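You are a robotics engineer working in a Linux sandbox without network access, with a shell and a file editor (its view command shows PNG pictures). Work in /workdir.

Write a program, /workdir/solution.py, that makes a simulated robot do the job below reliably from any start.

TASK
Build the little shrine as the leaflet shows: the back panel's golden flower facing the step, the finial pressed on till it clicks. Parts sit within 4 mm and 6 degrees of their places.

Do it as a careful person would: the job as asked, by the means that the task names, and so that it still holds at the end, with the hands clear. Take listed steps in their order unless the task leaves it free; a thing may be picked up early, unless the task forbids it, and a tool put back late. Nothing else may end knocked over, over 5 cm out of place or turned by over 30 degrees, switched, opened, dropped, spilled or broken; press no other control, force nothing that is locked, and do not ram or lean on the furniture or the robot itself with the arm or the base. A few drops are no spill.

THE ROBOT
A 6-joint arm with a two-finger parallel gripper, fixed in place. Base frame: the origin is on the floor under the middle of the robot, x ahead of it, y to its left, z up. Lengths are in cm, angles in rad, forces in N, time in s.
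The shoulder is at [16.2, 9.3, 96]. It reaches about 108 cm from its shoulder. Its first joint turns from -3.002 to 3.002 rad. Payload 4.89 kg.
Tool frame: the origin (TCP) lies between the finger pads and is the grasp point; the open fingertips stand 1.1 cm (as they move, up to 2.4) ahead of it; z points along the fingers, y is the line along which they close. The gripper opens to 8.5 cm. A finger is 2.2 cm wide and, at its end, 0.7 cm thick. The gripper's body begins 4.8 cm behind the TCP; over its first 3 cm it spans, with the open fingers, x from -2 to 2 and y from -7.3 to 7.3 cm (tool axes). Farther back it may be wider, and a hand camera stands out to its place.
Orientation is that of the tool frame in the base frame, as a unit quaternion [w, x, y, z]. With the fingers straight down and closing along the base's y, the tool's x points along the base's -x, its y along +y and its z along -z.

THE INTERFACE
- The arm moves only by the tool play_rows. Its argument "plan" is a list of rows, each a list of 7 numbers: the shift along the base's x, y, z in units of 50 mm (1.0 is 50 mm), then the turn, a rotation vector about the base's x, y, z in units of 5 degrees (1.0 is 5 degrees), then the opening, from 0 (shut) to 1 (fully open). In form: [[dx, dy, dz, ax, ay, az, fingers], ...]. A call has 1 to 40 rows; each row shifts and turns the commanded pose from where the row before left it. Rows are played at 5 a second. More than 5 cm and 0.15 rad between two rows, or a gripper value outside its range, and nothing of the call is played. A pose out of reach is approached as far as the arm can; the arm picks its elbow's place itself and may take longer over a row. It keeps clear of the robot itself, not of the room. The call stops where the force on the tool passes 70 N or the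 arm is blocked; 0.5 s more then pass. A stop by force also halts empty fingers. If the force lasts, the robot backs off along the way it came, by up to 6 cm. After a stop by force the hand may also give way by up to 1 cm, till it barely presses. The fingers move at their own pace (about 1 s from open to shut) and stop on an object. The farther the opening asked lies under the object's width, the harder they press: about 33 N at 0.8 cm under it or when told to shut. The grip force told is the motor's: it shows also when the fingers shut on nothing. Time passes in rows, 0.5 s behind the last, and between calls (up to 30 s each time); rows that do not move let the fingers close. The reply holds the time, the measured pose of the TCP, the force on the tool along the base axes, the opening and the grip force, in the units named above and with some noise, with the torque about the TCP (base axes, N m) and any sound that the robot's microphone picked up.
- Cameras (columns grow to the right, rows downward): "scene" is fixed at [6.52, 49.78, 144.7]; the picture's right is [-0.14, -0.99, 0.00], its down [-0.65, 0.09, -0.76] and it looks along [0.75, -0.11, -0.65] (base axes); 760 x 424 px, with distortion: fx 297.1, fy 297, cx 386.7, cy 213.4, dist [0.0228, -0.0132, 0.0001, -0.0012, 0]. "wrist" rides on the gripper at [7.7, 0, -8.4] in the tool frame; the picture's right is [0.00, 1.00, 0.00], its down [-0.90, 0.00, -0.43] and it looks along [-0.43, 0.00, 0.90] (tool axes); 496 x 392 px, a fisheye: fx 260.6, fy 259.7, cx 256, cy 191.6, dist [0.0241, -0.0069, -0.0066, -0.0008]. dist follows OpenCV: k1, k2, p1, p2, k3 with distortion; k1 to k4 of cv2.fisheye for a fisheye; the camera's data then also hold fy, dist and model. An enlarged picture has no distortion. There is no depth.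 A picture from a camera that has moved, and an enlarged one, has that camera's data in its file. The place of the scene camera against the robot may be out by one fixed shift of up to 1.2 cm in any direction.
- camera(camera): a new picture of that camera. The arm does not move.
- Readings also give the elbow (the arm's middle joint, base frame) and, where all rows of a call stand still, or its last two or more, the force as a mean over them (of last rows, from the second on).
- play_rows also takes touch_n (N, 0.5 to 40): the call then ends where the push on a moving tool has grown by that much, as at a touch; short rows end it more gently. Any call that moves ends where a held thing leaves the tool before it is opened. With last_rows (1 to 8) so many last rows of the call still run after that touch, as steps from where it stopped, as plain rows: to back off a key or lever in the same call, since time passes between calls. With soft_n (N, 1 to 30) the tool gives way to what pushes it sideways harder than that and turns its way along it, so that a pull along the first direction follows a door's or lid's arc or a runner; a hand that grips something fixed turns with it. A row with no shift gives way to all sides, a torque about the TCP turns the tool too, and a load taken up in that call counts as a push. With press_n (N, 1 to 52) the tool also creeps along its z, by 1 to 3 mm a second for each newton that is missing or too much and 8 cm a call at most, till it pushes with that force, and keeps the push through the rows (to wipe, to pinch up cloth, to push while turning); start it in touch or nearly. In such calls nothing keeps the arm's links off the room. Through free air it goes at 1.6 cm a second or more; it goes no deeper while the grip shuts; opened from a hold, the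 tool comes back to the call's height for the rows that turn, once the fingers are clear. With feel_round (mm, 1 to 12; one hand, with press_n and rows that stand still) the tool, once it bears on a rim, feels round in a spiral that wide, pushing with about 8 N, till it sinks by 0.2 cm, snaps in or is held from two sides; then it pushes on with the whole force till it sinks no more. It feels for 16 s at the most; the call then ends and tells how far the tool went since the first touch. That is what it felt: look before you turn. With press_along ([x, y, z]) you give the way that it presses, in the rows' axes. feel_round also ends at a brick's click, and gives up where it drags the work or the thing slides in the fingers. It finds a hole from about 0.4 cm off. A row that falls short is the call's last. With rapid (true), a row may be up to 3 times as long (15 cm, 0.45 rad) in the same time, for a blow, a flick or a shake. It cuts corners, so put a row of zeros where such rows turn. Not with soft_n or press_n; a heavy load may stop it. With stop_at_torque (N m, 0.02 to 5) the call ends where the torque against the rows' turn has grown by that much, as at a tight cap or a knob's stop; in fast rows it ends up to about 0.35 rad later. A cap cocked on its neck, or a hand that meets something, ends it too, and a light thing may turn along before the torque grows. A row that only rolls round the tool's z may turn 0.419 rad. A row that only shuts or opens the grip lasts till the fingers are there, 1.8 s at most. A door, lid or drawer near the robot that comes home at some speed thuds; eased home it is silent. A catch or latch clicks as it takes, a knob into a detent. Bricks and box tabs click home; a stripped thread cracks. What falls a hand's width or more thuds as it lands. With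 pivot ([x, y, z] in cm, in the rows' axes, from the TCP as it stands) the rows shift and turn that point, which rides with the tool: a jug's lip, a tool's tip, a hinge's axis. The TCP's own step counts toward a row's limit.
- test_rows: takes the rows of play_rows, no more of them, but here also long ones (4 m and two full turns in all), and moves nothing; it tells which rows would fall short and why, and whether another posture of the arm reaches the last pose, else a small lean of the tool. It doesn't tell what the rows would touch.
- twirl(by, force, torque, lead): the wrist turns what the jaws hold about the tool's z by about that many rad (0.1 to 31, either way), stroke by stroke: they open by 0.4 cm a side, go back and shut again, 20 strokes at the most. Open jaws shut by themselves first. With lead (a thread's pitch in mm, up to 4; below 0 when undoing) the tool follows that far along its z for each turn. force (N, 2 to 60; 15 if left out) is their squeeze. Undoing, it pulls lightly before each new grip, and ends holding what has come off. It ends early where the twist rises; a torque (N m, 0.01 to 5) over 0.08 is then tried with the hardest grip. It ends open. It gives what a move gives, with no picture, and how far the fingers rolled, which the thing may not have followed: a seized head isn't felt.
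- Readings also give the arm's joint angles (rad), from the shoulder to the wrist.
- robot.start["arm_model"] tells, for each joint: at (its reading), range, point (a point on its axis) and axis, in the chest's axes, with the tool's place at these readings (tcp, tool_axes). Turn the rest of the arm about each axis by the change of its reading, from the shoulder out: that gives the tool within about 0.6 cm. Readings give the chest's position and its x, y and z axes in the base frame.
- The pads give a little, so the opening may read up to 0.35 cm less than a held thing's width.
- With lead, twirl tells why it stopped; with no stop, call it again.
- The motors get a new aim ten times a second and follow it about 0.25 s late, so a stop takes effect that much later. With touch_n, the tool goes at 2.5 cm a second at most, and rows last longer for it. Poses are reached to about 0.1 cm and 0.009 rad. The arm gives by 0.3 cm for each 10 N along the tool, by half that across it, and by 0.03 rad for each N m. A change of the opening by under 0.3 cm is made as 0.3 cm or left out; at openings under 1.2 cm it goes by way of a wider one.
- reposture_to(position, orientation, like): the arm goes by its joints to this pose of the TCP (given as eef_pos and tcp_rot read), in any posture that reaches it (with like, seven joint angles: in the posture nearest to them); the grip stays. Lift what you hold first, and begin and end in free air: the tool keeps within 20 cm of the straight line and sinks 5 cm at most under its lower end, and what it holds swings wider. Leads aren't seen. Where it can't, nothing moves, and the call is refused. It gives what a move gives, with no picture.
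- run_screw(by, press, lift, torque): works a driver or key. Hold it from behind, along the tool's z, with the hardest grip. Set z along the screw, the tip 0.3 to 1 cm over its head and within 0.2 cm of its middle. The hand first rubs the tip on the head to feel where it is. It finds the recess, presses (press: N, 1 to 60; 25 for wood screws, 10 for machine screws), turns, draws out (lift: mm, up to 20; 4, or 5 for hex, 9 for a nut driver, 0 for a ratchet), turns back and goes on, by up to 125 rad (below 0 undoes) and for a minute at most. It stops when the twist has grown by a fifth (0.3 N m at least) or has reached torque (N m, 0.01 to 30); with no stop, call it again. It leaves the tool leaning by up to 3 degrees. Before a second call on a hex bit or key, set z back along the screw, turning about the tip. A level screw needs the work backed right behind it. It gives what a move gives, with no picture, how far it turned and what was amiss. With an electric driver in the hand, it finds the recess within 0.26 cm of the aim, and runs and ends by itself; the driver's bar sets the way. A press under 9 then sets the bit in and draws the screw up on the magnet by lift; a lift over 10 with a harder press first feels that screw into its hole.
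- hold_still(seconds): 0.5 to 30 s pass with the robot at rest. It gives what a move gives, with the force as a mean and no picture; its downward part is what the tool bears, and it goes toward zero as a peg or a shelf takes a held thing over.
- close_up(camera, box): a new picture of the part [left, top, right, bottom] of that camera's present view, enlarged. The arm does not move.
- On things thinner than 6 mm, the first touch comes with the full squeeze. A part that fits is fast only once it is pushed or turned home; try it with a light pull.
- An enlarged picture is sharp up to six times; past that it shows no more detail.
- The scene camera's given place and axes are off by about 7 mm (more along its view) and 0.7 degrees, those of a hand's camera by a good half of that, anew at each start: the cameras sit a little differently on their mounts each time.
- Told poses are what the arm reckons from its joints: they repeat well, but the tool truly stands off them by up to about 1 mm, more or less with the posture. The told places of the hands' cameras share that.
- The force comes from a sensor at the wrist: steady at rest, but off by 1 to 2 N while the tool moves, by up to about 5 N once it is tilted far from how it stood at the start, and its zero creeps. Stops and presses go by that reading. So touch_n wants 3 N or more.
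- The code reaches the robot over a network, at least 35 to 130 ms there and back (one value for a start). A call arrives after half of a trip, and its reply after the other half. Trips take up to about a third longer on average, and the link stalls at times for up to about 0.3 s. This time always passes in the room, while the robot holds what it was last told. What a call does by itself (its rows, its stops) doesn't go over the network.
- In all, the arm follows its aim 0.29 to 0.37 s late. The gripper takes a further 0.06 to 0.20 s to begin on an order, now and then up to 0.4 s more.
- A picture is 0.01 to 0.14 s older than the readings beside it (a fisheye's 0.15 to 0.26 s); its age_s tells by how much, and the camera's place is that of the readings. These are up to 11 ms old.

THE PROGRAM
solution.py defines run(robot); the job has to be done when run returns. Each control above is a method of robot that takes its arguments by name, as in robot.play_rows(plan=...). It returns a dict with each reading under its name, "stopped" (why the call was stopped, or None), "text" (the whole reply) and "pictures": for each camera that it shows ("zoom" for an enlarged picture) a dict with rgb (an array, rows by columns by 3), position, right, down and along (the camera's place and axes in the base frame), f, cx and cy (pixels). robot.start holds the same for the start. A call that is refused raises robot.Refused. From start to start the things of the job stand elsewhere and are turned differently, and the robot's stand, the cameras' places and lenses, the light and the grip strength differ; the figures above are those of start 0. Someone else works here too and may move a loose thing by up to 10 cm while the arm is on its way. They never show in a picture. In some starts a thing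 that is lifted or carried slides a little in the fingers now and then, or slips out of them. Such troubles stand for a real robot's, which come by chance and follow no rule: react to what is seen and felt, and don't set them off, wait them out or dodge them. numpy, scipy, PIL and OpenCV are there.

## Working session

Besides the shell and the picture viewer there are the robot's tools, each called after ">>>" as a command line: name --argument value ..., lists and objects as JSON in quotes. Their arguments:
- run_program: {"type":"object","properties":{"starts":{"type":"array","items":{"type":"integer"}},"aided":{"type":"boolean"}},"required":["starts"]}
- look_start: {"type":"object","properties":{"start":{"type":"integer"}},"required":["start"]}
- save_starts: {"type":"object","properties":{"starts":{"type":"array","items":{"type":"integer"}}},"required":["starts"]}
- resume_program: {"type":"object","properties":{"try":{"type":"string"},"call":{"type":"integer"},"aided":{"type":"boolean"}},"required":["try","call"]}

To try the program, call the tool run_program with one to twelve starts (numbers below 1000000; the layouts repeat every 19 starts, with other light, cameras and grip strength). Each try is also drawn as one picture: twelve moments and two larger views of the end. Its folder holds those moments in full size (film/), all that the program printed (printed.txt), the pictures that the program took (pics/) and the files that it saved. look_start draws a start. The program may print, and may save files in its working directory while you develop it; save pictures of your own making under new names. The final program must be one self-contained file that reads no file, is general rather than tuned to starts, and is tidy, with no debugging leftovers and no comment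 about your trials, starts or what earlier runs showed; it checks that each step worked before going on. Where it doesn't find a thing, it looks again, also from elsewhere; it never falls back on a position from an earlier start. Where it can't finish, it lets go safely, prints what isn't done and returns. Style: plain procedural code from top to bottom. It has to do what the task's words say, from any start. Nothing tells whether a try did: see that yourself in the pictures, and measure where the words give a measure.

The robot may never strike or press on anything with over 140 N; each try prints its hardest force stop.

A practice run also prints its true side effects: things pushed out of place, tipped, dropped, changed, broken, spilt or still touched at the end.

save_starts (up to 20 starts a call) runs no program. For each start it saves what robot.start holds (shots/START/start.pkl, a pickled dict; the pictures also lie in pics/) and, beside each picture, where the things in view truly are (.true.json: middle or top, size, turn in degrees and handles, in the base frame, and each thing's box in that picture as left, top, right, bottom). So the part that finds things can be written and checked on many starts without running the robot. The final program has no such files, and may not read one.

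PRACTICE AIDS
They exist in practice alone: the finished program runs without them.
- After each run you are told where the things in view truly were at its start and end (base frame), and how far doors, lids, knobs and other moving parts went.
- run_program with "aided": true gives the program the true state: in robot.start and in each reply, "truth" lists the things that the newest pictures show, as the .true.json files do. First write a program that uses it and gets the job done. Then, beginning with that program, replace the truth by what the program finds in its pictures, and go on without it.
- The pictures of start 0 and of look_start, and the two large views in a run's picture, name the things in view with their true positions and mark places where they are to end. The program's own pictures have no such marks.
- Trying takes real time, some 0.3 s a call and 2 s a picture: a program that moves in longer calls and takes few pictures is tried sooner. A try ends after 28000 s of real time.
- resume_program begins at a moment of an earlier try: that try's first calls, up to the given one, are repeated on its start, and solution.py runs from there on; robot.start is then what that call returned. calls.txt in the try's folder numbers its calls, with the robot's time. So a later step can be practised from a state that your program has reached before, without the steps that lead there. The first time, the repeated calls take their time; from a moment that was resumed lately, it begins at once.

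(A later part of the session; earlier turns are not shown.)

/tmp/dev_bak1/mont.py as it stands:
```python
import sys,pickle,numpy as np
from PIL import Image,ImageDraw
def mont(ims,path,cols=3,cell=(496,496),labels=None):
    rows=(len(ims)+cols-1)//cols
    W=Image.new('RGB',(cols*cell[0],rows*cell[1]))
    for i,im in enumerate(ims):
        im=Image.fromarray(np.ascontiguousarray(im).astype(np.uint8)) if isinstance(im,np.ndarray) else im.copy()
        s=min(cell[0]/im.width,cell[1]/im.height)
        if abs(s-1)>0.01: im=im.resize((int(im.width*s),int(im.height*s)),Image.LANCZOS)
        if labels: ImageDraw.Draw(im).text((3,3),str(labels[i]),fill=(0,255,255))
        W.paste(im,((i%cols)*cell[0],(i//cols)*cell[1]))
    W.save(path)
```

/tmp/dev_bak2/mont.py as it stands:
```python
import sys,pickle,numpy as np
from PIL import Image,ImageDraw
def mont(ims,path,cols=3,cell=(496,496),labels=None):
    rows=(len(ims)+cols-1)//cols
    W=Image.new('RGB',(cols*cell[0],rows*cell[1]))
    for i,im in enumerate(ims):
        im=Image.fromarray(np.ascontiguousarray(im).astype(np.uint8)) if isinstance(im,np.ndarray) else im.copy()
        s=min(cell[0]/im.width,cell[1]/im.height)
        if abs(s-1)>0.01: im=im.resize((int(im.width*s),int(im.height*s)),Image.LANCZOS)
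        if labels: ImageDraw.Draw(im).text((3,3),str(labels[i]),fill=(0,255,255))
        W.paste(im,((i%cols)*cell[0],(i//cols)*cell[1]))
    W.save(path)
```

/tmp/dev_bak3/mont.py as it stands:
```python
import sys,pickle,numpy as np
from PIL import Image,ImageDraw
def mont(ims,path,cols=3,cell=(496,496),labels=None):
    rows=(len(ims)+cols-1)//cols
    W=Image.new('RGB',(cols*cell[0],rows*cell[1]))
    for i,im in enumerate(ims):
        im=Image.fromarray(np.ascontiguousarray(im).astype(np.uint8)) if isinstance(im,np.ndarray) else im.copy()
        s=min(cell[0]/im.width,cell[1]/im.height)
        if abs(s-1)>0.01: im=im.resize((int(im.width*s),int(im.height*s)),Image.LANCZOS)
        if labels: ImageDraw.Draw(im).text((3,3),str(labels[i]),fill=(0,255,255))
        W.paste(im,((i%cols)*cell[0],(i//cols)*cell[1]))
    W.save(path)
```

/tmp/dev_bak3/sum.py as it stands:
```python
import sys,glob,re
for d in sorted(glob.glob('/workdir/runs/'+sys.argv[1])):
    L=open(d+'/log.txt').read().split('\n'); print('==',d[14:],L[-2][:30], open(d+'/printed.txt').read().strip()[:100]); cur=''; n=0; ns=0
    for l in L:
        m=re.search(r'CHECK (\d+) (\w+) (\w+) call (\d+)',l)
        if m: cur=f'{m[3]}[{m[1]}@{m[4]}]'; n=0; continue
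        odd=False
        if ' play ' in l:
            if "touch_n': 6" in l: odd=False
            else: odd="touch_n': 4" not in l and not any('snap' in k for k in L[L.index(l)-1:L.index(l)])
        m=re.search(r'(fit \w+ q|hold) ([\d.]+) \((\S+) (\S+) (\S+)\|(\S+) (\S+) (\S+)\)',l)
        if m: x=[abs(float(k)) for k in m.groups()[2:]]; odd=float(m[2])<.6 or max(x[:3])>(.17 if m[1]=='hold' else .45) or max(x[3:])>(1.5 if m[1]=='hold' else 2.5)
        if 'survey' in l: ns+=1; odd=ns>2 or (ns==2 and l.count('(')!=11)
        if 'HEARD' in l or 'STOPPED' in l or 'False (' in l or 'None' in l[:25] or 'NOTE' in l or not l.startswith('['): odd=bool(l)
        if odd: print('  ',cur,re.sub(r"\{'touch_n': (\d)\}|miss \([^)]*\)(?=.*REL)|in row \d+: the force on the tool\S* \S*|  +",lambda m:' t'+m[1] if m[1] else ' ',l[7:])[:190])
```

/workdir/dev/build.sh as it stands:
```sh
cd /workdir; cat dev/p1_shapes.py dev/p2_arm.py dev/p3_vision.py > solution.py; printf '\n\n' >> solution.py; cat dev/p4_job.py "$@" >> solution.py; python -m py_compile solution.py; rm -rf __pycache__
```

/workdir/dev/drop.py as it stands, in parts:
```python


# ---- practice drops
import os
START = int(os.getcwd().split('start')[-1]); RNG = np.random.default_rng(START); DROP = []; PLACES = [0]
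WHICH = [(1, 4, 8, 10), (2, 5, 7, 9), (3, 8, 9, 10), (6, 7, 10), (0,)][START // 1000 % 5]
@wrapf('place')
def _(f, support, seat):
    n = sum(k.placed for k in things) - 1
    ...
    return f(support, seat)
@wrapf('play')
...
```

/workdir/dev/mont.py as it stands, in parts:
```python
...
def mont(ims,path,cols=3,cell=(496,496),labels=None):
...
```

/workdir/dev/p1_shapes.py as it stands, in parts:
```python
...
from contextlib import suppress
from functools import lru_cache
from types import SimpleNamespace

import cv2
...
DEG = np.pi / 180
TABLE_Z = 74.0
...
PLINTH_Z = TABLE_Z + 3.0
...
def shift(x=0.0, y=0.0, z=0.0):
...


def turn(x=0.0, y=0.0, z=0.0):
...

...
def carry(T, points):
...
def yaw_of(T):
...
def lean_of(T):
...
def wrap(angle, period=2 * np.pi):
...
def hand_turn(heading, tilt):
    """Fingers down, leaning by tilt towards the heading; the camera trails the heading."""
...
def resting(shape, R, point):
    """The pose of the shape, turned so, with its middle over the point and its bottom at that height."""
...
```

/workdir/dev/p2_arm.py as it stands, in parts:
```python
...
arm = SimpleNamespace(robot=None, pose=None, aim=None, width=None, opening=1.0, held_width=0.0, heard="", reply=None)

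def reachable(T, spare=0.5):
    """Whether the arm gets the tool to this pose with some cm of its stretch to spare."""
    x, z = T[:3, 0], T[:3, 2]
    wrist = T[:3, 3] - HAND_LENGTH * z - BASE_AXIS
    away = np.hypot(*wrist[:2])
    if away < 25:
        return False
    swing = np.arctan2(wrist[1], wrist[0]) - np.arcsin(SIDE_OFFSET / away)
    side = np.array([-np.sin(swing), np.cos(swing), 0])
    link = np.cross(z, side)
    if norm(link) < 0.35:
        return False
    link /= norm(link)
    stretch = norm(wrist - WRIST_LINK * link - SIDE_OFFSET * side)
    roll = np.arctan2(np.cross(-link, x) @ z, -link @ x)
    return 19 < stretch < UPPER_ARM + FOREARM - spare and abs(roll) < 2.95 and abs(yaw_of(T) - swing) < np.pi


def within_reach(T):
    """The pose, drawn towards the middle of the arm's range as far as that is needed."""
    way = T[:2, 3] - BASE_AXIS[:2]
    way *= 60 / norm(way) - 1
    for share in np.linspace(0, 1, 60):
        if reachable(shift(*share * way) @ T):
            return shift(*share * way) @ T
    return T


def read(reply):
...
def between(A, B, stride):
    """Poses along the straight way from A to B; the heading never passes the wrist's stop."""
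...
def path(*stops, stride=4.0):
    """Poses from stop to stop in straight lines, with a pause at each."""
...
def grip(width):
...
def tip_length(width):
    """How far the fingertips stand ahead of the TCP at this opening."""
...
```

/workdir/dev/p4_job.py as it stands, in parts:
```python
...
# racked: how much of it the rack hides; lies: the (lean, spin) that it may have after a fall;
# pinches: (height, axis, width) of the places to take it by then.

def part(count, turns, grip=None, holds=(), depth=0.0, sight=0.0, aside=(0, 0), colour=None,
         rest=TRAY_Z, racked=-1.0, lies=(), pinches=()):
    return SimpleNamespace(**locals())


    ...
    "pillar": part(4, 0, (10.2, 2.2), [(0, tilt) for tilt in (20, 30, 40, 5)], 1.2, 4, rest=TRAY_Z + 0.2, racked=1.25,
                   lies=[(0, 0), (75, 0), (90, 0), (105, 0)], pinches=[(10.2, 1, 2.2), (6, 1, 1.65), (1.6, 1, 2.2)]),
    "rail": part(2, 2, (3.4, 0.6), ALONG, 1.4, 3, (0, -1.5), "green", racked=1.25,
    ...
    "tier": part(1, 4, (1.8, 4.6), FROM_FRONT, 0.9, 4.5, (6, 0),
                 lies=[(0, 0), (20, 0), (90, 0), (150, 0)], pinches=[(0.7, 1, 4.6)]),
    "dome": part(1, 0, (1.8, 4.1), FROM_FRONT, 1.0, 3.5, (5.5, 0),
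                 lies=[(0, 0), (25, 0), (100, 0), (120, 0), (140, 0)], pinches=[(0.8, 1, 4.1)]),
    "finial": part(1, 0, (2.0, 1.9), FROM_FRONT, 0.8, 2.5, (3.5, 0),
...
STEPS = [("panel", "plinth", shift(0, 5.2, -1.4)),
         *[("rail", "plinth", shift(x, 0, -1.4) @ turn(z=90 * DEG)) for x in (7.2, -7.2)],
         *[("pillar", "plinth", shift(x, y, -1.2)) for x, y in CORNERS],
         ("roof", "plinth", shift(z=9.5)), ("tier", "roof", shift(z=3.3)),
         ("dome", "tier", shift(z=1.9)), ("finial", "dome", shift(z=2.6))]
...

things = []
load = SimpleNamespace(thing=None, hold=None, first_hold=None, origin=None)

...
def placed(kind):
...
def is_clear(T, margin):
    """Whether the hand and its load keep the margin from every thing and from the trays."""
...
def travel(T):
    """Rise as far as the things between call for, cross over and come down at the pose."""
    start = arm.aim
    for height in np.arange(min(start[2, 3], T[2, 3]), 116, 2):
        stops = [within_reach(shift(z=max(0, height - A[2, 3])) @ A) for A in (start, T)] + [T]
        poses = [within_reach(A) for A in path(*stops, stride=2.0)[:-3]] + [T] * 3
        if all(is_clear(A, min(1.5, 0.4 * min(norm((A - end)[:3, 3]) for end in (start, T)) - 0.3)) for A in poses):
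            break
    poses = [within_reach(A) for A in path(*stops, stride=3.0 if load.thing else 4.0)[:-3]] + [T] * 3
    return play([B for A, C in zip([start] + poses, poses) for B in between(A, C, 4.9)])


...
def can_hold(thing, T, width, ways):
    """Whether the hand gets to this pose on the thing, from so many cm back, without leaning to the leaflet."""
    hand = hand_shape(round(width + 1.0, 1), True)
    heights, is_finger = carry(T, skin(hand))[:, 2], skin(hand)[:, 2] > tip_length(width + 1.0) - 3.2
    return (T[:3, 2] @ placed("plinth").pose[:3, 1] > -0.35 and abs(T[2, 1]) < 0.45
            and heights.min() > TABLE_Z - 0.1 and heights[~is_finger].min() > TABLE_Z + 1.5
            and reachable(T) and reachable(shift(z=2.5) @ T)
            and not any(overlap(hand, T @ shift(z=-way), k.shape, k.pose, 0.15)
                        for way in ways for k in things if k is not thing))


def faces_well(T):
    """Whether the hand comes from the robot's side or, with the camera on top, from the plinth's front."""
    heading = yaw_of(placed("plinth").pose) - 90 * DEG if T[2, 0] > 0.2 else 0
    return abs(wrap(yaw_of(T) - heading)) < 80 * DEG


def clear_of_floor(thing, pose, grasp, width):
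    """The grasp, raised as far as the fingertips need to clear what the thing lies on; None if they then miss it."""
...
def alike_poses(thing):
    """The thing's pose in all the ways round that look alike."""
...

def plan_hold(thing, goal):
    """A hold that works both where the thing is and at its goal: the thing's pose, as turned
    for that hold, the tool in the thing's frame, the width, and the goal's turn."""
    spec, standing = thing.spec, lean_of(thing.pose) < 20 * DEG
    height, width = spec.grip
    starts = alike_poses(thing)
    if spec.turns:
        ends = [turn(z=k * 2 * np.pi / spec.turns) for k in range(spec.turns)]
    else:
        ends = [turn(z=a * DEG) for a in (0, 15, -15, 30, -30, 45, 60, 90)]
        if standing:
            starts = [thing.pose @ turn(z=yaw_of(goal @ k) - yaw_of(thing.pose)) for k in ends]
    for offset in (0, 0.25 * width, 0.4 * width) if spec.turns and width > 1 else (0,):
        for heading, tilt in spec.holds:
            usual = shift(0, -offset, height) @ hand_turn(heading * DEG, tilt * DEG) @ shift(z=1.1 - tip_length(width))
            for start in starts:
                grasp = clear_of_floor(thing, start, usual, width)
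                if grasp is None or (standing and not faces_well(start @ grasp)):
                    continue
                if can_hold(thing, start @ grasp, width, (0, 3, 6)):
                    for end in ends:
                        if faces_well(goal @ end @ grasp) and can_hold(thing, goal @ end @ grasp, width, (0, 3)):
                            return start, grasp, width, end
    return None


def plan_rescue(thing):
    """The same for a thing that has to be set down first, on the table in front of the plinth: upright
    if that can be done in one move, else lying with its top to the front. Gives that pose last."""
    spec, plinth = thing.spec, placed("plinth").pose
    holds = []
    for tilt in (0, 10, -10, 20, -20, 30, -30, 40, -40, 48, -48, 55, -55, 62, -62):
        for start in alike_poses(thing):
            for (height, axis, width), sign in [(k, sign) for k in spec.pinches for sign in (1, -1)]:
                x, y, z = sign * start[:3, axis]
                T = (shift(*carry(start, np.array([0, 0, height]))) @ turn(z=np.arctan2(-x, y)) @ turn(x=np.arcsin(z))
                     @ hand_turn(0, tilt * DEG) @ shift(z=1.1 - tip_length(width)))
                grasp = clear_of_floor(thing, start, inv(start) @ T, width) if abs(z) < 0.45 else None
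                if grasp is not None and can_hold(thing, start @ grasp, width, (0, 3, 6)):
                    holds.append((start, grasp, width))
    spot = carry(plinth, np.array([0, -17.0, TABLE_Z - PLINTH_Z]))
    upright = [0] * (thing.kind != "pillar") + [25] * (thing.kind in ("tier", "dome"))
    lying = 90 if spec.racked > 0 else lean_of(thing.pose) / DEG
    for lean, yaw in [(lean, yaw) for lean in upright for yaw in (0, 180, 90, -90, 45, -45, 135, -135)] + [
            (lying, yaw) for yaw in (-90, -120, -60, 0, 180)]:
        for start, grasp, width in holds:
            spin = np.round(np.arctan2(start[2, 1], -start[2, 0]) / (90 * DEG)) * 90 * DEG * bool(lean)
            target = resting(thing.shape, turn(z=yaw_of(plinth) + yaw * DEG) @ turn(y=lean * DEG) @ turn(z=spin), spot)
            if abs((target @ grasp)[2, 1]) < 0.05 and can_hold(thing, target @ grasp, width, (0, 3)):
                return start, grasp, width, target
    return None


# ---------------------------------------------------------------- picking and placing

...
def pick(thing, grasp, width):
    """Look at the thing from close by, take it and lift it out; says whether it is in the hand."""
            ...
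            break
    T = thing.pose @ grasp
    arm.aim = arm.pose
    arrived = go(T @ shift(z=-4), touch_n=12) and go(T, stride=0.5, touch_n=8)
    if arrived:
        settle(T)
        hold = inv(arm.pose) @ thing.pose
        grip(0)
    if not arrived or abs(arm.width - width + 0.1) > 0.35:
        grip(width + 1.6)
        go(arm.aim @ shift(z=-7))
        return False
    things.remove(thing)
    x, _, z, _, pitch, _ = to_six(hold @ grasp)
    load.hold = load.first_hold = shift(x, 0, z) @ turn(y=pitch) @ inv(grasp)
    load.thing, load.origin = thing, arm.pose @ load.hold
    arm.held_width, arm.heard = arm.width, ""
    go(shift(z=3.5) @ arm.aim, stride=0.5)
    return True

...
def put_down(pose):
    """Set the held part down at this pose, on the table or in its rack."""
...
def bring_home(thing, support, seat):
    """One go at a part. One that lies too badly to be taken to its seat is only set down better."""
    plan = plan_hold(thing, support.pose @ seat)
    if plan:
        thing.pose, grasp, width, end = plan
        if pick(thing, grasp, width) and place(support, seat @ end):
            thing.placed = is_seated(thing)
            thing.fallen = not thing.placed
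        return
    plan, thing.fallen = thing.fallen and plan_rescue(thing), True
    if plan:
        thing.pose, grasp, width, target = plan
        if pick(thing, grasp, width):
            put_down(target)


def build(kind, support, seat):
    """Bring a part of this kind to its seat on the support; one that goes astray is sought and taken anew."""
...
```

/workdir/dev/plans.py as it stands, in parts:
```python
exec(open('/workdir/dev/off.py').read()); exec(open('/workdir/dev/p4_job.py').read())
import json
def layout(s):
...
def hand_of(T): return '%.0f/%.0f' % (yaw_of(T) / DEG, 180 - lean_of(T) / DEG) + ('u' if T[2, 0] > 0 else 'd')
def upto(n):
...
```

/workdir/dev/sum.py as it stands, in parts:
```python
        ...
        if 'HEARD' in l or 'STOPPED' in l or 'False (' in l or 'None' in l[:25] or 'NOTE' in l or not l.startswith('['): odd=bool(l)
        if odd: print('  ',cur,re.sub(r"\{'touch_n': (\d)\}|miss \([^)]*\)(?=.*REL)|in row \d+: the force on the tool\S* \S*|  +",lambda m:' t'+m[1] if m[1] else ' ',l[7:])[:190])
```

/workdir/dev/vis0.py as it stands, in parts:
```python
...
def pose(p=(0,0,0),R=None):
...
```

>>> resume_program --try "021_start30" --call 177

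```text
start 30: the program ran to its end; ended at 406 s after 11 calls; force stops 0; side effects: none; picture: runs/023_start30/film.png
truly, at the start (base frame, cm): shrine plinth middle [88.9, 9.0, 75.5], turned -48.0 degrees; shrine pillar middle [64.6, 29.7, 80.9], turned -47.0 degrees; shrine pillar middle [67.7, 26.4, 80.9], turned -47.0 degrees; shrine pillar middle [70.7, 23.1, 80.9], turned -47.0 degrees; shrine pillar middle [73.8, 19.9, 80.9], turned -47.0 degrees; green side rail middle [60.3, 21.9, 76.9], turned 43.0 degrees; green side rail middle [65.7, 16.0, 76.9], turned 43.0 degrees; painted back panel middle [75.0, 30.3, 79.4], turned -47.0 degrees; shrine roof middle [108.8, -5.4, 76.6], turned -40.0 degrees; square tower tier middle [95.7, -11.5, 75.9], turned -40.0 degrees; ribbed tower dome middle [100.9, -15.7, 76.2], turned -40.0 degrees; small tower finial middle [105.5, -19.6, 76.3], turned -40.0 degrees; shrine pillar tray middle [68.1, 23.7, 74.9], turned -47.0 degrees
truly, at the end (base frame, cm): shrine plinth middle [88.9, 9.0, 75.5], turned -48.0 degrees; shrine pillar middle [98.3, 7.8, 82.1], turned -47.0 degrees; shrine pillar middle [88.6, 18.4, 82.1], turned -11.0 degrees; shrine pillar middle [90.5, 0.8, 82.1], turned -47.0 degrees; shrine pillar middle [80.9, 11.4, 82.1], turned -46.0 degrees; green side rail middle [94.4, 4.3, 78.0], turned 42.0 degrees; green side rail middle [84.7, 14.9, 78.0], turned 42.0 degrees; painted back panel middle [93.4, 13.1, 80.5], turned -48.0 degrees; shrine roof middle [108.8, -5.4, 76.6], turned -40.0 degrees; square tower tier middle [95.7, -11.5, 75.9], turned -40.0 degrees; ribbed tower dome middle [100.9, -15.7, 76.2], turned -40.0 degrees; small tower finial middle [105.5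, -19.6, 76.3], turned -40.0 degrees; shrine roof tray middle [105.7, -9.1, 74.6], turned -40.0 degrees; little shrine leaflet middle [109.4, 29.5, 87.3], turned -54.0 degrees
```

```bash
cd /workdir && grep -E "TRY|Err" runs/023*/log.txt | cut -c1-170
```

```text
[394.8] TRY -1 spare 1.46 True (0.02 -0.04 0.12|0.2 -0.1 -0.1) elbow 0.37 4.0s False
[396.3] TRY -0.4 spare 0.88 True (0.05 -0.02 0.09|0.2 -0.1 -0.1) elbow 0.278 1.5s False
[397.7] TRY 0 spare 0.48 True (0.05 -0.05 0.14|0.2 -0.1 -0.1) elbow 0.199 1.4s False
[399.0] TRY 0.2 spare 0.28 True (0.05 -0.08 0.13|0.2 -0.1 -0.1) elbow 0.152 1.3s False
[400.4] TRY 0.4 spare 0.08 True (-0.01 -0.05 0.09|0.2 -0.1 -0.1) elbow 0.045 1.4s False
[401.7] TRY 0.6 spare -0.12 True (-0.02 -0.15 0.03|0.1 -0.1 -0.1) elbow 0.019 1.3s False
[402.7] TRY 0.8 spare -0.32 True (-0.10 -0.31 -0.07|0.1 -0.1 -0.1) elbow 0.019 1.0s True
[404.2] TRY 1 spare -0.52 False (-0.13 -0.39 -0.15|-0.3 -0.1 0.2) elbow 0.024 1.5s False
[405.2] TRY 1.3 spare -0.82 False (-0.25 -0.62 -0.31|-0.3 -0.1 0.2) elbow 0.024 1.0s True
[406.1] TRY 1.6 spare -1.12 False (-0.35 -0.85 -0.46|-0.3 -0.1 0.2) elbow 0.024 0.9s True
```

```bash
cd /workdir && python - <<'E'
import sys,re; sys.path.insert(0,'dev'); from ed import sub
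sub('p2_arm.py','def reachable(T, spare=0.5):','def reachable(T, spare=0.2):')
sub('p2_arm.py','if reachable(shift(*share * way) @ T):','if reachable(shift(*share * way) @ T, 0.5):')
sub('p4_job.py','''        stops = [within_reach(shift(z=max(0, height - A[2, 3])) @ A) for A in (start, T)] + [T]
        poses = [within_reach(A) for A in path(*stops, stride=2.0)[:-3]] + [T] * 3
        if all(is_clear(A, min(1.5, 0.4 * min(norm((A - end)[:3, 3]) for end in (start, T)) - 0.3)) for A in poses):
            break
    poses = [within_reach(A) for A in path(*stops, stride=3.0 if load.thing else 4.0)[:-3]] + [T] * 3
''','''        stops = [within_reach(shift(z=height - A[2, 3]) @ A) if height > A[2, 3] else A for A in (start, T)]
        margins = ((A, min(1.5, 0.4 * min(norm((A - end)[:3, 3]) for end in (start, T)) - 0.3))
                   for A in map(within_reach, between(*stops, 2.0)))
        if all(is_clear(A, margin) for A, margin in margins):
            break
    poses = [within_reach(A) for A in path(*stops, T, stride=3.0 if load.thing else 4.0)[:-3]] + [T] * 3
''')
sub('p4_job.py','''things = []
''','''things, failed_grasps = [], []
''')
sub('p4_job.py','''            and reachable(T) and reachable(shift(z=2.5) @ T)
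''','''            and reachable(T) and reachable(shift(z=2.5) @ T)
            and not any(norm((T - k)[:3, 3]) < 1.5 and T[:3, 2] @ k[:3, 2] > 0.98 for k in failed_grasps)
''')
sub('p4_job.py','''    if not arrived or abs(arm.width - width + 0.1) > 0.35:
        grip(width + 1.6)
''','''    if not arrived or abs(arm.width - width + 0.1) > 0.35:
        failed_grasps.append(T)
        grip(width + 1.6)
''')
sub('p4_job.py','''        if pick(thing, grasp, width):
            put_down(target)
''','''        if pick(thing, grasp, width):
            put_down(target)
    else:
        failed_grasps.clear()
''')
sub('p4_job.py','''    spec, standing = thing.spec, lean_of(thing.pose) < 20 * DEG
    height, width''','''    spec = thing.spec
    height, width''')
sub('p4_job.py','''        if standing:
            starts''','''        if lean_of(thing.pose) < 20 * DEG:
            starts''')
sub('p4_job.py','''                if grasp is None or (standing and not faces_well(start @ grasp)):
                    continue
                if can_hold(thing, start @ grasp, width, (0, 3, 6)):
                    for end in ends:
''','''                if grasp is None:
                    continue
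                is_steep = thing.fallen and lean_of(start @ grasp) > 145 * DEG
                if (is_steep or faces_well(start @ grasp)) and can_hold(thing, start @ grasp, width, (0, 3, 6)):
                    for end in ends:
''')
sub('p4_job.py','for tilt in (0, 10, -10, 20, -20, 30, -30, 40, -40, 48, -48, 55, -55, 62, -62):','for tilt in (0, 10, -10, 20, -20, 30, -30, 36, -38, 42, -46, -52, -58, -64):')
sub('p4_job.py','''    upright = [0] * (thing.kind != "pillar") + [25] * (thing.kind in ("tier", "dome"))
    lying''','''    lying''')
sub('p4_job.py','for lean in upright for yaw','for lean in spec.rights for yaw')
sub('p4_job.py','''            if abs((target @ grasp)[2, 1]) < 0.05 and can_hold(thing, target @ grasp, width, (0, 3)):
''','''            T = shift(z=0.8 * (0 < lean < 60)) @ target @ grasp
            if abs(T[2, 1]) < 0.05 and can_hold(thing, T, width, (0, 3)):
''')
sub('p4_job.py','racked=-1.0, lies=(), pinches=()):','racked=-1.0, lies=(), pinches=(), rights=(0,)):')
sub('p4_job.py','''# pinches: (height, axis, width) of the places to take it by then.''','''# pinches: (height, axis, width) of the places to take it by then; rights: the leans at which it
# may be let go and comes to stand.''')
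sub('p4_job.py','pinches=[(10.2, 1, 2.2), (6, 1, 1.65), (1.6, 1, 2.2)]),','''rights=(),
                   pinches=[(6, 1, 1.65), (10.2, 1, 2.2), (1.6, 1, 2.2)]),''')
sub('p4_job.py','(150, 0)], pinches=[(0.7, 1, 4.6)]),','(150, 0)], pinches=[(0.7, 1, 4.6)], rights=(0, 25, 40, 50)),')
sub('p4_job.py','(120, 0), (140, 0)], pinches=[(0.8, 1, 4.1)]),','(120, 0), (135, 0)], pinches=[(0.8, 1, 4.1)],\n                 rights=(0, 25, 35, 45)),')
E
python dev/plans.py | grep -v ' $'
cat > /tmp/e6.py <<'E'
__name__='x'; exec(open('/workdir/dev/plans.py').read())
rng=np.random.default_rng(0)
for s in (11,14):
  for kind,n,lies in (('dome',9,[(134,0)]),('tier',8,[(90,0),(150,0)]),('finial',10,[(88,0)]),('pillar',5,[(90,0)]),('rail',2,[(90,90)])):
    for lean,spin in lies:
        row=[]
        for yaw in range(-180,180,60):
            layout(s); upto(n); t=next(k for k in things if k.kind==kind and not k.placed); P=things[0].pose
            t.pose=resting(t.shape,turn(z=yaw_of(P)+(yaw+30)*DEG)@turn(y=lean*DEG)@turn(z=spin*DEG),carry(P,np.array([3,-17,-3.]))); t.fallen=True
            goal=placed(STEPS[n][1]).pose@STEPS[n][2]; p=plan_hold(t,goal)
            if p: row.append('D '+hand_of(p[0]@p[1])); continue
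            p=plan_rescue(t); row.append('%s>%s l%.0f'%(hand_of(p[0]@p[1]),hand_of(p[3]@p[1]),lean_of(p[3])/DEG) if p else 'None')
        print(s,kind,lean,' | '.join(row))
E
python /tmp/e6.py
```

```text
0 roof -135/45u x-0.6 sp0.7/12.0
3 roof -133/55u x-0.7 sp0.2/12.0
8 roof -135/45u x-0.6 sp0.9/12.0
10 roof -146/45u x-2.0 sp0.4/12.0
11 roof -130/50u x-2.9 sp0.2/12.0 | finial -138/45u x-0.9 sp0.3/12.0
17 roof -127/45u x-0.6 sp0.2/12.0 | finial -140/45u x-0.9 sp0.9/12.0
11 dome 134 -18/36d>132/63u l35 | 42/36d>132/63u l35 | 102/36d>132/63u l35 | 140/21d>42/4u l134 | -160/21d>42/4u l134 | -56/36d>132/63u l45
11 tier 90 D -18/40d | D 42/40d | 102/10d>132/55u l25 | -18/10u>-48/40d l40 | -138/0d>132/50u l40 | -78/10d>132/55u l25
11 tier 150 -18/36d>132/64u l50 | 42/36d>132/64u l50 | 102/36d>132/64u l50 | -18/10u>-138/10u l150 | 42/10u>-138/10u l150 | -78/0d>42/0d l150
11 finial 88 D -18/38d | D 42/38d | D 102/33d | -18/10u>-138/10u l88 | -138/10u>42/10u l88 | -78/0d>42/0d l88
11 pillar 90 -18/0d>42/0d l90 | D -138/60u | D -78/60u | -18/0d>-138/0d l90 | -138/0d>42/0d l90 | -78/0d>42/0d l90
11 rail 90 -18/30d>-138/60u l0 | 42/30d>-138/60u l0 | 102/30d>-138/60u l0 | -18/0d>-138/0d l90 | 42/0d>-138/0d l90 | -78/30d>-138/60u l0
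14 dome 134 -180/58u>-30/41d l35 | -120/58u>-30/41d l35 | -60/58u>-30/41d l35 | -180/0d>60/0d l134 | -142/21d>60/4u l134 | -38/41d>150/57u l45
14 tier 90 D 0/40d | D 60/40d | 120/10d>150/55u l25 | -0/10u>-30/40d l40 | -120/0d>150/50u l40 | -60/10d>150/55u l25
14 tier 150 -180/58u>-30/42d l50 | -120/58u>-30/42d l50 | -60/58u>-30/42d l50 | -180/0d>60/0d l150 | 60/10u>-120/10u l150 | -60/0d>60/0d l150
14 finial 88 D 0/38d | D 60/38d | D 120/33d | -0/10u>-120/10u l88 | -120/10u>60/10u l88 | -60/0d>60/0d l88
14 pillar 90 D -180/60u | D -120/60u | D -60/60u | -0/0d>-120/0d l90 | -120/0d>60/0d l90 | -60/0d>60/0d l90
14 rail 90 0/30d>-120/60u l0 | 60/30d>-120/60u l0 | 120/30d>-120/60u l0 | -0/0d>-120/0d l90 | 60/0d>-120/0d l90 | -60/30d>-120/60u l0<string>:320: RuntimeWarning: invalid value encountered in arcsin
```

```bash
cd /workdir && python - <<'E'
import sys,re; sys.path.insert(0,'dev'); from ed import sub
s=open('dev/p4_job.py').read()
a=s.index('def plan_hold('); b=s.index('# ---------------------------------------------------------------- picking and placing')
s=s[:a]+'''def plan_hold(thing, goal):
    """A hold that works both where the thing is and at its goal: the thing's pose, as turned
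    for that hold, the tool in the thing's frame, the width, and the goal's turn."""
    spec = thing.spec
    height, width = spec.grip
    starts = alike_poses(thing)
    if spec.turns:
        ends = [turn(z=k * 2 * np.pi / spec.turns) for k in range(spec.turns)]
    else:
        ends = [turn(z=a * DEG) for a in (0, 15, -15, 30, -30, 45, 60, 90)]
        if lean_of(thing.pose) < 20 * DEG:
            starts = [thing.pose @ turn(z=yaw_of(goal @ k) - yaw_of(thing.pose)) for k in ends]
    offsets = (0, 0.25 * width, 0.4 * width) if spec.turns and width > 1 else (0,)
    for offset, spare, (heading, tilt), start in product(offsets, (0.6, 0.15), spec.holds, starts):
        usual = shift(0, -offset, height) @ hand_turn(heading * DEG, tilt * DEG) @ shift(z=1.1 - tip_length(width))
        grasp = clear_of_floor(thing, start, usual, width)
        if grasp is None or not reachable(start @ grasp, spare):
            continue
        is_steep = thing.fallen and lean_of(start @ grasp) > 145 * DEG
        if (is_steep or faces_well(start @ grasp)) and can_hold(thing, start @ grasp, width, (0, 3, 6)):
            for end in ends:
                if faces_well(goal @ end @ grasp) and can_hold(thing, goal @ end @ grasp, width, (0, 3)):
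                    return start, grasp, width, end
    return None


def plan_rescue(thing):
    """The same for a thing that has to be set down first, on the table in front of the plinth: upright
    if that can be done in one move, else lying with its top to the front. Gives that pose last."""
    spec, plinth = thing.spec, placed("plinth").pose
    tilts = (0, 10, -10, 20, -20, 30, -30, 36, -38, 42, -46, -52, -58, -64)
    holds = []
    for tilt, start, (height, axis, width), sign in product(tilts, alike_poses(thing), spec.pinches, (1, -1)):
        x, y, z = sign * start[:3, axis]
        if abs(z) < 0.45:
            T = (shift(*(start @ shift(z=height))[:3, 3]) @ turn(z=np.arctan2(-x, y)) @ turn(x=np.arcsin(z))
                 @ hand_turn(0, tilt * DEG) @ shift(z=1.1 - tip_length(width)))
            grasp = clear_of_floor(thing, start, inv(start) @ T, width)
            if grasp is not None and can_hold(thing, start @ grasp, width, (0, 3, 6)):
                holds.append((start, grasp, width))
    spot = carry(plinth, np.array([0, -17.0, TABLE_Z - PLINTH_Z]))
    lying = 90 if spec.racked > 0 else lean_of(thing.pose) / DEG
    ends = [*product(spec.rights, (0, 180, 90, -90, 45, -45, 135, -135)), *product([lying], (-90, -120, -60, 0, 180))]
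    for (lean, yaw), (start, grasp, width) in product(ends, holds):
        spin = np.round(np.arctan2(start[2, 1], -start[2, 0]) / (90 * DEG)) * 90 * DEG * bool(lean)
        target = resting(thing.shape, turn(z=yaw_of(plinth) + yaw * DEG) @ turn(y=lean * DEG) @ turn(z=spin), spot)
        T = shift(z=0.8 * (0 < lean < 60)) @ target @ grasp
        if abs(T[2, 1]) < 0.05 and can_hold(thing, T, width, (0, 3)):
            return start, grasp, width, target
    return None


'''+s[b:]
open('dev/p4_job.py','w').write(s)
sub('p1_shapes.py','from functools import lru_cache\n','from functools import lru_cache\nfrom itertools import product\n')
sub('p2_arm.py','def reachable(T, spare=0.2):','def reachable(T, spare=0.15):')
sub('p4_job.py','''    return abs(wrap(yaw_of(T) - heading)) < 80 * DEG''','''    return abs(wrap(yaw_of(T) - heading)) < 80 * DEG and lean_of(T) > 122 * DEG''')
E
python dev/plans.py | grep -v ' $'; python /tmp/e6.py | grep -E "pillar|finial"
python - <<'E'
s=open('/workdir/dev/sum.py').read()
s=s.replace("        if odd: print(","        if 'fit' in l[:20] and 0: odd=False\n        n+=odd\n        if odd and n<=int((sys.argv+[9])[2]) and 'thud' not in l and 'false fin' not in l and 'seated tier True' not in l: print(")
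s=s.replace("l[7:])[:190])","l[7:].replace('NOTE ',''))[:140])")
open('/workdir/dev/sum.py','w').write(s)
E
sh dev/build.sh dev/debug.py dev/drop.py
```

```text
0 roof -135/45u x-0.6 sp0.7/12.0
3 roof -133/55u x-0.7 sp0.2/12.0
8 roof -135/45u x-0.6 sp0.9/12.0
10 roof -146/50u x-2.1 sp0.9/12.0
11 roof -130/50u x-2.9 sp0.2/12.0
17 roof -127/50u x-0.7 sp0.6/12.0 | finial -140/45u x-0.9 sp0.9/12.0
11 finial 88 D -18/38d | D 42/38d | D 102/33d | -18/10u>-138/10u l88 | -138/10u>42/10u l88 | -78/0d>42/0d l88
11 pillar 90 -18/0d>42/0d l90 | D -138/50u | D -78/50u | -18/0d>-138/0d l90 | -138/0d>42/0d l90 | -78/0d>42/0d l90
14 finial 88 D 0/38d | D 60/38d | D 120/33d | -0/10u>-120/10u l88 | -120/10u>60/10u l88 | -60/0d>60/0d l88
14 pillar 90 D -180/50u | D -120/50u | D -60/50u | -0/0d>-120/0d l90 | -120/0d>60/0d l90 | -60/0d>60/0d l90
```

>>> run_program --starts '[30,1020,2028,3020]' --aided true

```text
start 30: the program ran to its end; ended at 536 s after 221 calls; force stops 0; side effects: none; picture: runs/024_start30/film.png
truly, at the start (base frame, cm): shrine plinth middle [88.9, 9.0, 75.5], turned -48.0 degrees; shrine pillar middle [64.6, 29.7, 80.9], turned -47.0 degrees; shrine pillar middle [67.7, 26.4, 80.9], turned -47.0 degrees; shrine pillar middle [70.7, 23.1, 80.9], turned -47.0 degrees; shrine pillar middle [73.8, 19.9, 80.9], turned -47.0 degrees; green side rail middle [60.3, 21.9, 76.9], turned 43.0 degrees; green side rail middle [65.7, 16.0, 76.9], turned 43.0 degrees; painted back panel middle [75.0, 30.3, 79.4], turned -47.0 degrees; shrine roof middle [108.8, -5.4, 76.6], turned -40.0 degrees; square tower tier middle [95.7, -11.5, 75.9], turned -40.0 degrees; ribbed tower dome middle [100.9, -15.7, 76.2], turned -40.0 degrees; small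 tower finial middle [105.5, -19.6, 76.3], turned -40.0 degrees; shrine pillar tray middle [68.1, 23.7, 74.9], turned -47.0 degrees
truly, at the end (base frame, cm): shrine plinth middle [88.9, 9.0, 75.5], turned -48.0 degrees; shrine pillar middle [98.3, 7.8, 82.1], turned -47.0 degrees; shrine pillar middle [72.2, 27.1, 75.6], turned 55.0 degrees; shrine pillar middle [72.2, 21.9, 80.9], turned -47.0 degrees; shrine pillar middle [75.2, 18.5, 80.9], turned -48.0 degrees; green side rail middle [94.4, 4.3, 78.0], turned 42.0 degrees; green side rail middle [84.7, 14.9, 78.0], turned 43.0 degrees; painted back panel middle [93.4, 13.1, 80.5], turned -48.0 degrees; shrine roof middle [108.8, -5.4, 76.6], turned -40.0 degrees; square tower tier middle [95.7, -11.5, 75.9], turned -40.0 degrees; ribbed tower dome middle [100.9, -15.7, 76.2], turned -40.0 degrees; small tower finial middle [105.5, -19.6, 76.3], turned -40.0 degrees; shrine pillar tray middle [69.6, 22.5, 74.9], turned -48.0 degrees
Not done: the pillar could not be brought home

start 1020: the program ran to its end; ended at 758 s after 306 calls; force stops 0; side effects: none; picture: runs/024_start1020/film.png
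truly, at the start (base frame, cm): shrine plinth middle [80.9, -0.3, 75.5], turned -45.0 degrees; shrine pillar middle [57.7, 21.8, 80.9], turned -44.0 degrees; shrine pillar middle [61.0, 18.7, 80.9], turned -44.0 degrees; shrine pillar middle [64.2, 15.6, 80.9], turned -44.0 degrees; shrine pillar middle [67.5, 12.5, 80.9], turned -44.0 degrees; green side rail middle [53.8, 13.7, 76.9], turned 46.0 degrees; green side rail middle [59.6, 8.2, 76.9], turned 46.0 degrees; painted back panel middle [68.1, 22.9, 79.4], turned -44.0 degrees; shrine roof middle [100.3, -15.0, 76.6], turned -40.0 degrees; square tower tier middle [87.2, -21.0, 75.9], turned -40.0 degrees; ribbed tower dome middle [92.4, -25.3, 76.2], turned -40.0 degrees; small tower finial middle [97.0, -29.1, 76.3], turned -40.0 degrees; shrine pillar tray middle [61.6, 16.0, 74.9], turned -44.0 degrees
truly, at the end (base frame, cm): shrine plinth middle [80.9, -0.3, 75.5], turned -45.0 degrees; shrine pillar middle [90.3, -1.1, 82.1], turned -37.0 degrees; shrine pillar middle [80.1, 9.1, 82.1], turned -36.0 degrees; shrine pillar middle [57.8, 17.3, 75.6], turned -135.0 degrees; shrine pillar middle [67.7, 12.5, 80.9], turned -44.0 degrees; green side rail middle [86.6, -4.8, 78.0], turned 44.0 degrees; green side rail middle [76.4, 5.4, 78.0], turned -135.0 degrees; painted back panel middle [85.2, 4.0, 80.5], turned -45.0 degrees; shrine roof middle [100.3, -15.0, 76.6], turned -40.0 degrees; square tower tier middle [87.2, -21.0, 75.9], turned -40.0 degrees; ribbed tower dome middle [92.4, -25.3, 76.2], turned -40.0 degrees; small tower finial middle [97.0, -29.1, 76.3], turned -40.0 degrees; shrine pillar tray middle [61.8, 16.1, 74.9], turned -44.0 degrees
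Not done: the pillar could not be brought home

start 2028: the program ran to its end; ended at 1242 s after 462 calls; force stops 0; side effects: shrine dome on the floor; picture: runs/024_start2028/film.png
truly, at the start (base frame, cm): shrine plinth middle [70.0, 11.1, 75.5], turned -30.0 degrees; shrine pillar middle [48.3, 33.8, 80.9], turned -45.0 degrees; shrine pillar middle [51.4, 30.6, 80.9], turned -45.0 degrees; shrine pillar middle [54.6, 27.4, 80.9], turned -45.0 degrees; shrine pillar middle [57.8, 24.2, 80.9], turned -45.0 degrees; green side rail middle [44.2, 25.8, 76.9], turned 45.0 degrees; green side rail middle [49.9, 20.2, 76.9], turned 45.0 degrees; painted back panel middle [58.7, 34.6, 79.4], turned -45.0 degrees; shrine roof middle [92.8, -5.6, 76.6], turned -53.0 degrees; square tower tier middle [78.6, -8.4, 75.9], turned -53.0 degrees; ribbed tower dome middle [82.7, -13.8, 76.2], turned -53.0 degrees; small tower finial middle [86.3, -18.6, 76.3], turned -53.0 degrees; shrine pillar tray middle [52.0, 27.9, 74.9], turned -45.0 degrees
truly, at the end (base frame, cm): shrine plinth middle [70.0, 11.1, 75.5], turned -30.0 degrees; shrine pillar middle [79.3, 12.8, 82.1], turned -112.0 degrees; shrine pillar middle [74.0, 3.8, 82.1], turned -45.0 degrees; shrine pillar middle [61.6, 11.1, 82.1], turned -45.0 degrees; green side rail middle [76.6, 8.2, 78.0], turned 60.0 degrees; painted back panel middle [73.1, 16.4, 80.5], turned -30.0 degrees; shrine roof middle [70.5, 11.9, 88.6], turned -30.0 degrees; square tower tier middle [70.5, 11.9, 91.2], turned -120.0 degrees; ribbed tower dome middle [55.9, -18.7, 1.7], turned -89.0 degrees; small tower finial middle [86.3, -18.6, 76.3], turned -53.0 degrees; shrine roof tray middle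 [88.9, -8.5, 74.6], turned -53.0 degrees
solution.py:549: RuntimeWarning: divide by zero encountered in divide
  zoom = np.float32(view.f) / (Q[:, 2] + moves[:, 2:])
Not done: no dome is to be found

start 3020: the program ran to its end; ended at 951 s after 314 calls; force stops 0; side effects: shrine pillar on the floor; picture: runs/024_start3020/film.png
truly, at the start (base frame, cm): shrine plinth middle [82.6, 8.0, 75.5], turned -44.0 degrees; shrine pillar middle [56.5, 27.6, 80.9], turned -40.0 degrees; shrine pillar middle [60.0, 24.7, 80.9], turned -40.0 degrees; shrine pillar middle [63.4, 21.9, 80.9], turned -40.0 degrees; shrine pillar middle [66.9, 19.0, 80.9], turned -40.0 degrees; green side rail middle [53.2, 19.3, 76.9], turned 50.0 degrees; green side rail middle [59.3, 14.2, 76.9], turned 50.0 degrees; painted back panel middle [66.8, 29.4, 79.4], turned -40.0 degrees; shrine roof middle [104.2, -6.6, 76.6], turned -47.0 degrees; square tower tier middle [90.5, -11.0, 75.9], turned -47.0 degrees; ribbed tower dome middle [95.0, -15.9, 76.2], turned -47.0 degrees; small tower finial middle [99.1, -20.3, 76.3], turned -47.0 degrees; shrine pillar tray middle [60.7, 22.1, 74.9], turned -40.0 degrees
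truly, at the end (base frame, cm): shrine plinth middle [82.6, 8.0, 75.5], turned -44.0 degrees; shrine pillar middle [92.0, 7.3, 82.1], turned -40.0 degrees; shrine pillar middle [81.7, 17.3, 82.1], turned -39.0 degrees; shrine pillar middle [43.7, -5.8, 1.1], turned -75.0 degrees; shrine pillar middle [74.4, 10.0, 82.1], turned -27.0 degrees; green side rail middle [88.3, 3.6, 78.0], turned 46.0 degrees; green side rail middle [78.1, 13.6, 78.0], turned 46.0 degrees; painted back panel middle [86.8, 12.3, 80.5], turned -44.0 degrees; shrine roof middle [90.7, -7.1, 79.8], turned -41.0 degrees; square tower tier middle [87.9, -10.5, 75.9], turned -46.0 degrees; ribbed tower dome middle [96.0, -16.7, 76.2], turned -50.0 degrees; small tower finial middle [99.2, -20.3, 76.3], turned -47.0 degrees; shrine roof tray middle [100.7, -9.9, 74.6], turned -47.0 degrees
solution.py:549: RuntimeWarning: divide by zero encountered in divide
  zoom = np.float32(view.f) / (Q[:, 2] + moves[:, 2:])
Not done: no roof is to be found
```

```bash
cd /workdir && python dev/sum.py '024*' 8
```

```text
== 024_start1020 [758.4] end 240.100877075 Not done: the pillar could not be brought home
   rail[4@69]  STOPPED stopped in row 9: the held thing left the tool; the commanded pose is now the measured one [59.4, 7.94, 82.69] call 75
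   rail[4@69]  #14 fallen rail q 0.71 at [-21.1 -9.8 -0.1] lean 2 bottom 74.50 true-est [-0.04 -0.04 0.01] tilt 0 8s
   rail[4@69]  plan rail yaw 47 tilt 16d -> yaw 45 tilt 15d NOTE
   rail[5@88]  DROP rail 0.67 at [-10. -2.7 11. ]
   rail[6@91]  #17 fallen rail q 0.56 at [-12.7 -9.4 -2. ] lean 73 bottom 74.00 true-est [-0.07 -0.06 -0.04] tilt 73 32s
   rail[6@91]  plan rail None NOTE
   rail[6@91]  rescue w 7.0 yaw -47 tilt 10d -> yaw -135 tilt 63u lean 0
   rail[6@91]  play  t8 False miss (-0.03 0.01 -0.39|-0.1 -0.1 0.3) F [-0.1 0.1 1. ] [0.03 0.03 0.02]   
   rail[6@91]  #20 fallen rail q 0.56 at [-12.7 -9.3 -2. ] lean 73 bottom 74.00 true-est [-0.09 -0.09 -0.03] tilt 73 30s
   rail[6@91]  plan rail None NOTE
   rail[6@91]  rescue w 4.8 yaw 42 tilt 17d -> yaw 135 tilt 1d lean 90
   rail[6@91]  put_down (71.21 -10.02 74.29|-41.8 -100.8 100.8)
   pillar[13@204]  DROP pillar 0.33 at [-20.3 -1.8 13.2]
   pillar[14@207]  #46 fallen pillar q 0.77 at [-29. -5. -1.4] lean 90 bottom 74.50 true-est [ 0. -0. 0.] tilt 90 14s
   pillar[14@207]  plan pillar None NOTE
   pillar[14@207]  rescue w 1.6 yaw -45 tilt 0d -> yaw 45 tilt 0d lean 90
   pillar[14@207]  play  t8 False miss (0.02 0.06 -1.12|0.1 0.1 -0.1) F [-1.5 -0.6 1.6] [ 0.04 -0.09 0.01]   
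   pillar[14@207]  #49 fallen pillar q 0.79 at [-29. -5. -1.4] lean 90 bottom 74.50 true-est [-0.01 -0.02 0. ] tilt 90 13s
   pillar[14@207]  plan pillar None NOTE
   pillar[14@207]  rescue w 2.2 yaw -45 tilt 0d -> yaw 45 tilt 0d lean 90
   pillar[14@207]  play  t8 False miss (-0.06 0.01 -1.07|-0.0 0.3 0.3) F [ 0.3 -0.2 0.5] [ 0.06 -0.04 0.02]   
== 024_start2028 [1242.3] end 445.397792471 solution.py:549: RuntimeWarning: divide by zero encountered in divide
  zoom = np.float32(view.f) / 
   rail[2@50]  #7 fit rail q 0.91 (1.11 -0.02 0.00|-0.0 -0.0 -0.1)
   pillar[7@95]  DROP pillar 0.44 at [-18.7 6.9 13.2]
   pillar[8@98]  #20 fallen pillar q 0.79 at [-18.4 13.7 -0.4] lean 90 bottom 75.54 true-est [-0.03 -0.04 -0.14] tilt 90 13s
   pillar[8@98]  plan pillar None NOTE
   pillar[8@98]  rescue w 1.6 yaw -127 tilt 0d -> yaw 60 tilt 0d lean 90
   pillar[8@98]  put_down (65.04 2.62 75.07|46.5 -81.0 46.5)
   pillar[8@98]  #24 fallen pillar q 0.79 at [ -0. -16.9 -1.9] lean 90 bottom 74.00 true-est [-0.01 -0.08 0. ] tilt 90 13s
   pillar[8@98]  plan pillar yaw -120 tilt 50u -> yaw -30 tilt 40d NOTE
   tier[19@214]  DROP tier 0.68 at [ 11.4 -10.8 12.5]
   tier[20@217]  #52 fallen tier q 0.71 at [ 10.4 -10.9 -0.9] lean 14 bottom 74.00 true-est [-0.07 -0.05 0.06] tilt 16 9s
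   tier[20@217]  plan tier yaw -78 tilt 33u -> yaw -120 tilt 45u NOTE
   dome[23@247]  DROP dome 0.85 at [ 7. -8.7 14.4]
   dome[24@250]  #61 fallen dome None 16s
   dome[24@250]  #63 fallen dome None 14s
   dome[24@250]  #65 fallen dome None 14s
   dome[24@250]  #67 fallen dome None 17s
   dome[24@250]  #69 fallen dome None 14s
   dome[24@250]  #71 fallen dome None 14s
   dome[24@250]  #73 fallen dome None 15s
   dome[24@250]  #75 fallen dome None 13s
== 024_start30 [522.2] end 150.694395688 Not done: the pillar could not be brought home
   rail[3@55]  DROP rail 0.27 at [-28.8 -13.4 13. ]
   rail[4@58]  #9 fallen rail q 0.75 at [-28.8 -13.3 -0.1] lean 1 bottom 74.50 true-est [-0.07 -0.01 0.01] tilt 0 8s
   rail[4@58]  plan rail yaw 44 tilt 15d -> yaw 42 tilt 15d NOTE
   rail[6@79]  #15 fit rail q 0.93 (-1.17 0.10 -0.00|0.0 0.0 -0.4)
   pillar[11@125]  DROP pillar 0.49 at [-19.7 -1.3 13.2]
   pillar[12@128]  #28 fallen pillar q 0.72 at [-26.8 -1.7 -1.4] lean 90 bottom 74.50 true-est [-0.07 0.01 0.01] tilt 90 13s
   pillar[12@128]  plan pillar yaw 146 tilt 50u -> yaw -48 tilt 40d NOTE
   pillar[12@128]  play  t8 False miss (0.07 -0.01 -1.49|-0.1 -0.1 -0.2) F [ 0.8 -0.3 -1. ] [-0.16 -0.09 -0.04]   
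   pillar[12@128]  #31 fallen pillar q 0.70 at [-25.8 -1.5 -1.4] lean 90 bottom 74.50 true-est [-0.05 0.03 0.01] tilt 90 12s
   pillar[12@128]  plan pillar None NOTE
   pillar[12@128]  rescue w 2.2 yaw -35 tilt 0d -> yaw 42 tilt 0d lean 90
   pillar[12@128]  play  t8 False miss (-0.06 0.07 -1.12|0.2 0.2 -0.2) F [ 0.2 -0.7 1.6] [0.08 0.03 0. ]   
   pillar[12@128]  #34 fallen pillar q 0.70 at [-25.8 -1.5 -1.4] lean 90 bottom 74.50 true-est [-0.08 0.04 0.01] tilt 90 12s
== 024_start3020 [950.8] end 761.154197906 solution.py:549: RuntimeWarning: divide by zero encountered in divide
  zoom = np.float32(view.f) / 
   pillar[13@148]  DROP pillar 0.81 at [-13. -4.6 1.5]
   pillar[14@151]  #34 fallen pillar q 0.59 at [-13. -4.7 3.3] lean 0 bottom 74.00 true-est [-0.01 0.01 0.05] tilt 0 32s
   pillar[14@151]  plan pillar yaw -44 tilt 20d -> yaw -44 tilt 20d NOTE
   roof[17@179]  DROP roof 0.68 at [15. -5.3 13.1]
   roof[18@182]  #42 fallen roof None 58s
   roof[18@182]  #44 fallen roof None 52s
   roof[18@182]  #46 fallen roof None 53s
   roof[18@182]  #48 fallen roof None 71s
   roof[18@182]  #50 fallen roof None 50s
   roof[18@182]  #52 fallen roof None 51s
   roof[18@182]  #54 fallen roof None 58s
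   roof[18@182]  #56 fallen roof None 51s
```

```bash
cd /workdir && python - <<'E'
import sys; sys.path.insert(0,'dev')
from mont import *
f=['024_start1020/o045','024_start1020/o047','024_start1020/o050','024_start30/o027','024_start30/o029','024_start3020/o041']
mont([Image.open(f'runs/{k}.jpg') for k in f],'/tmp/a.png',cols=3,cell=(496,496))
E
```

```text
(no output)
```

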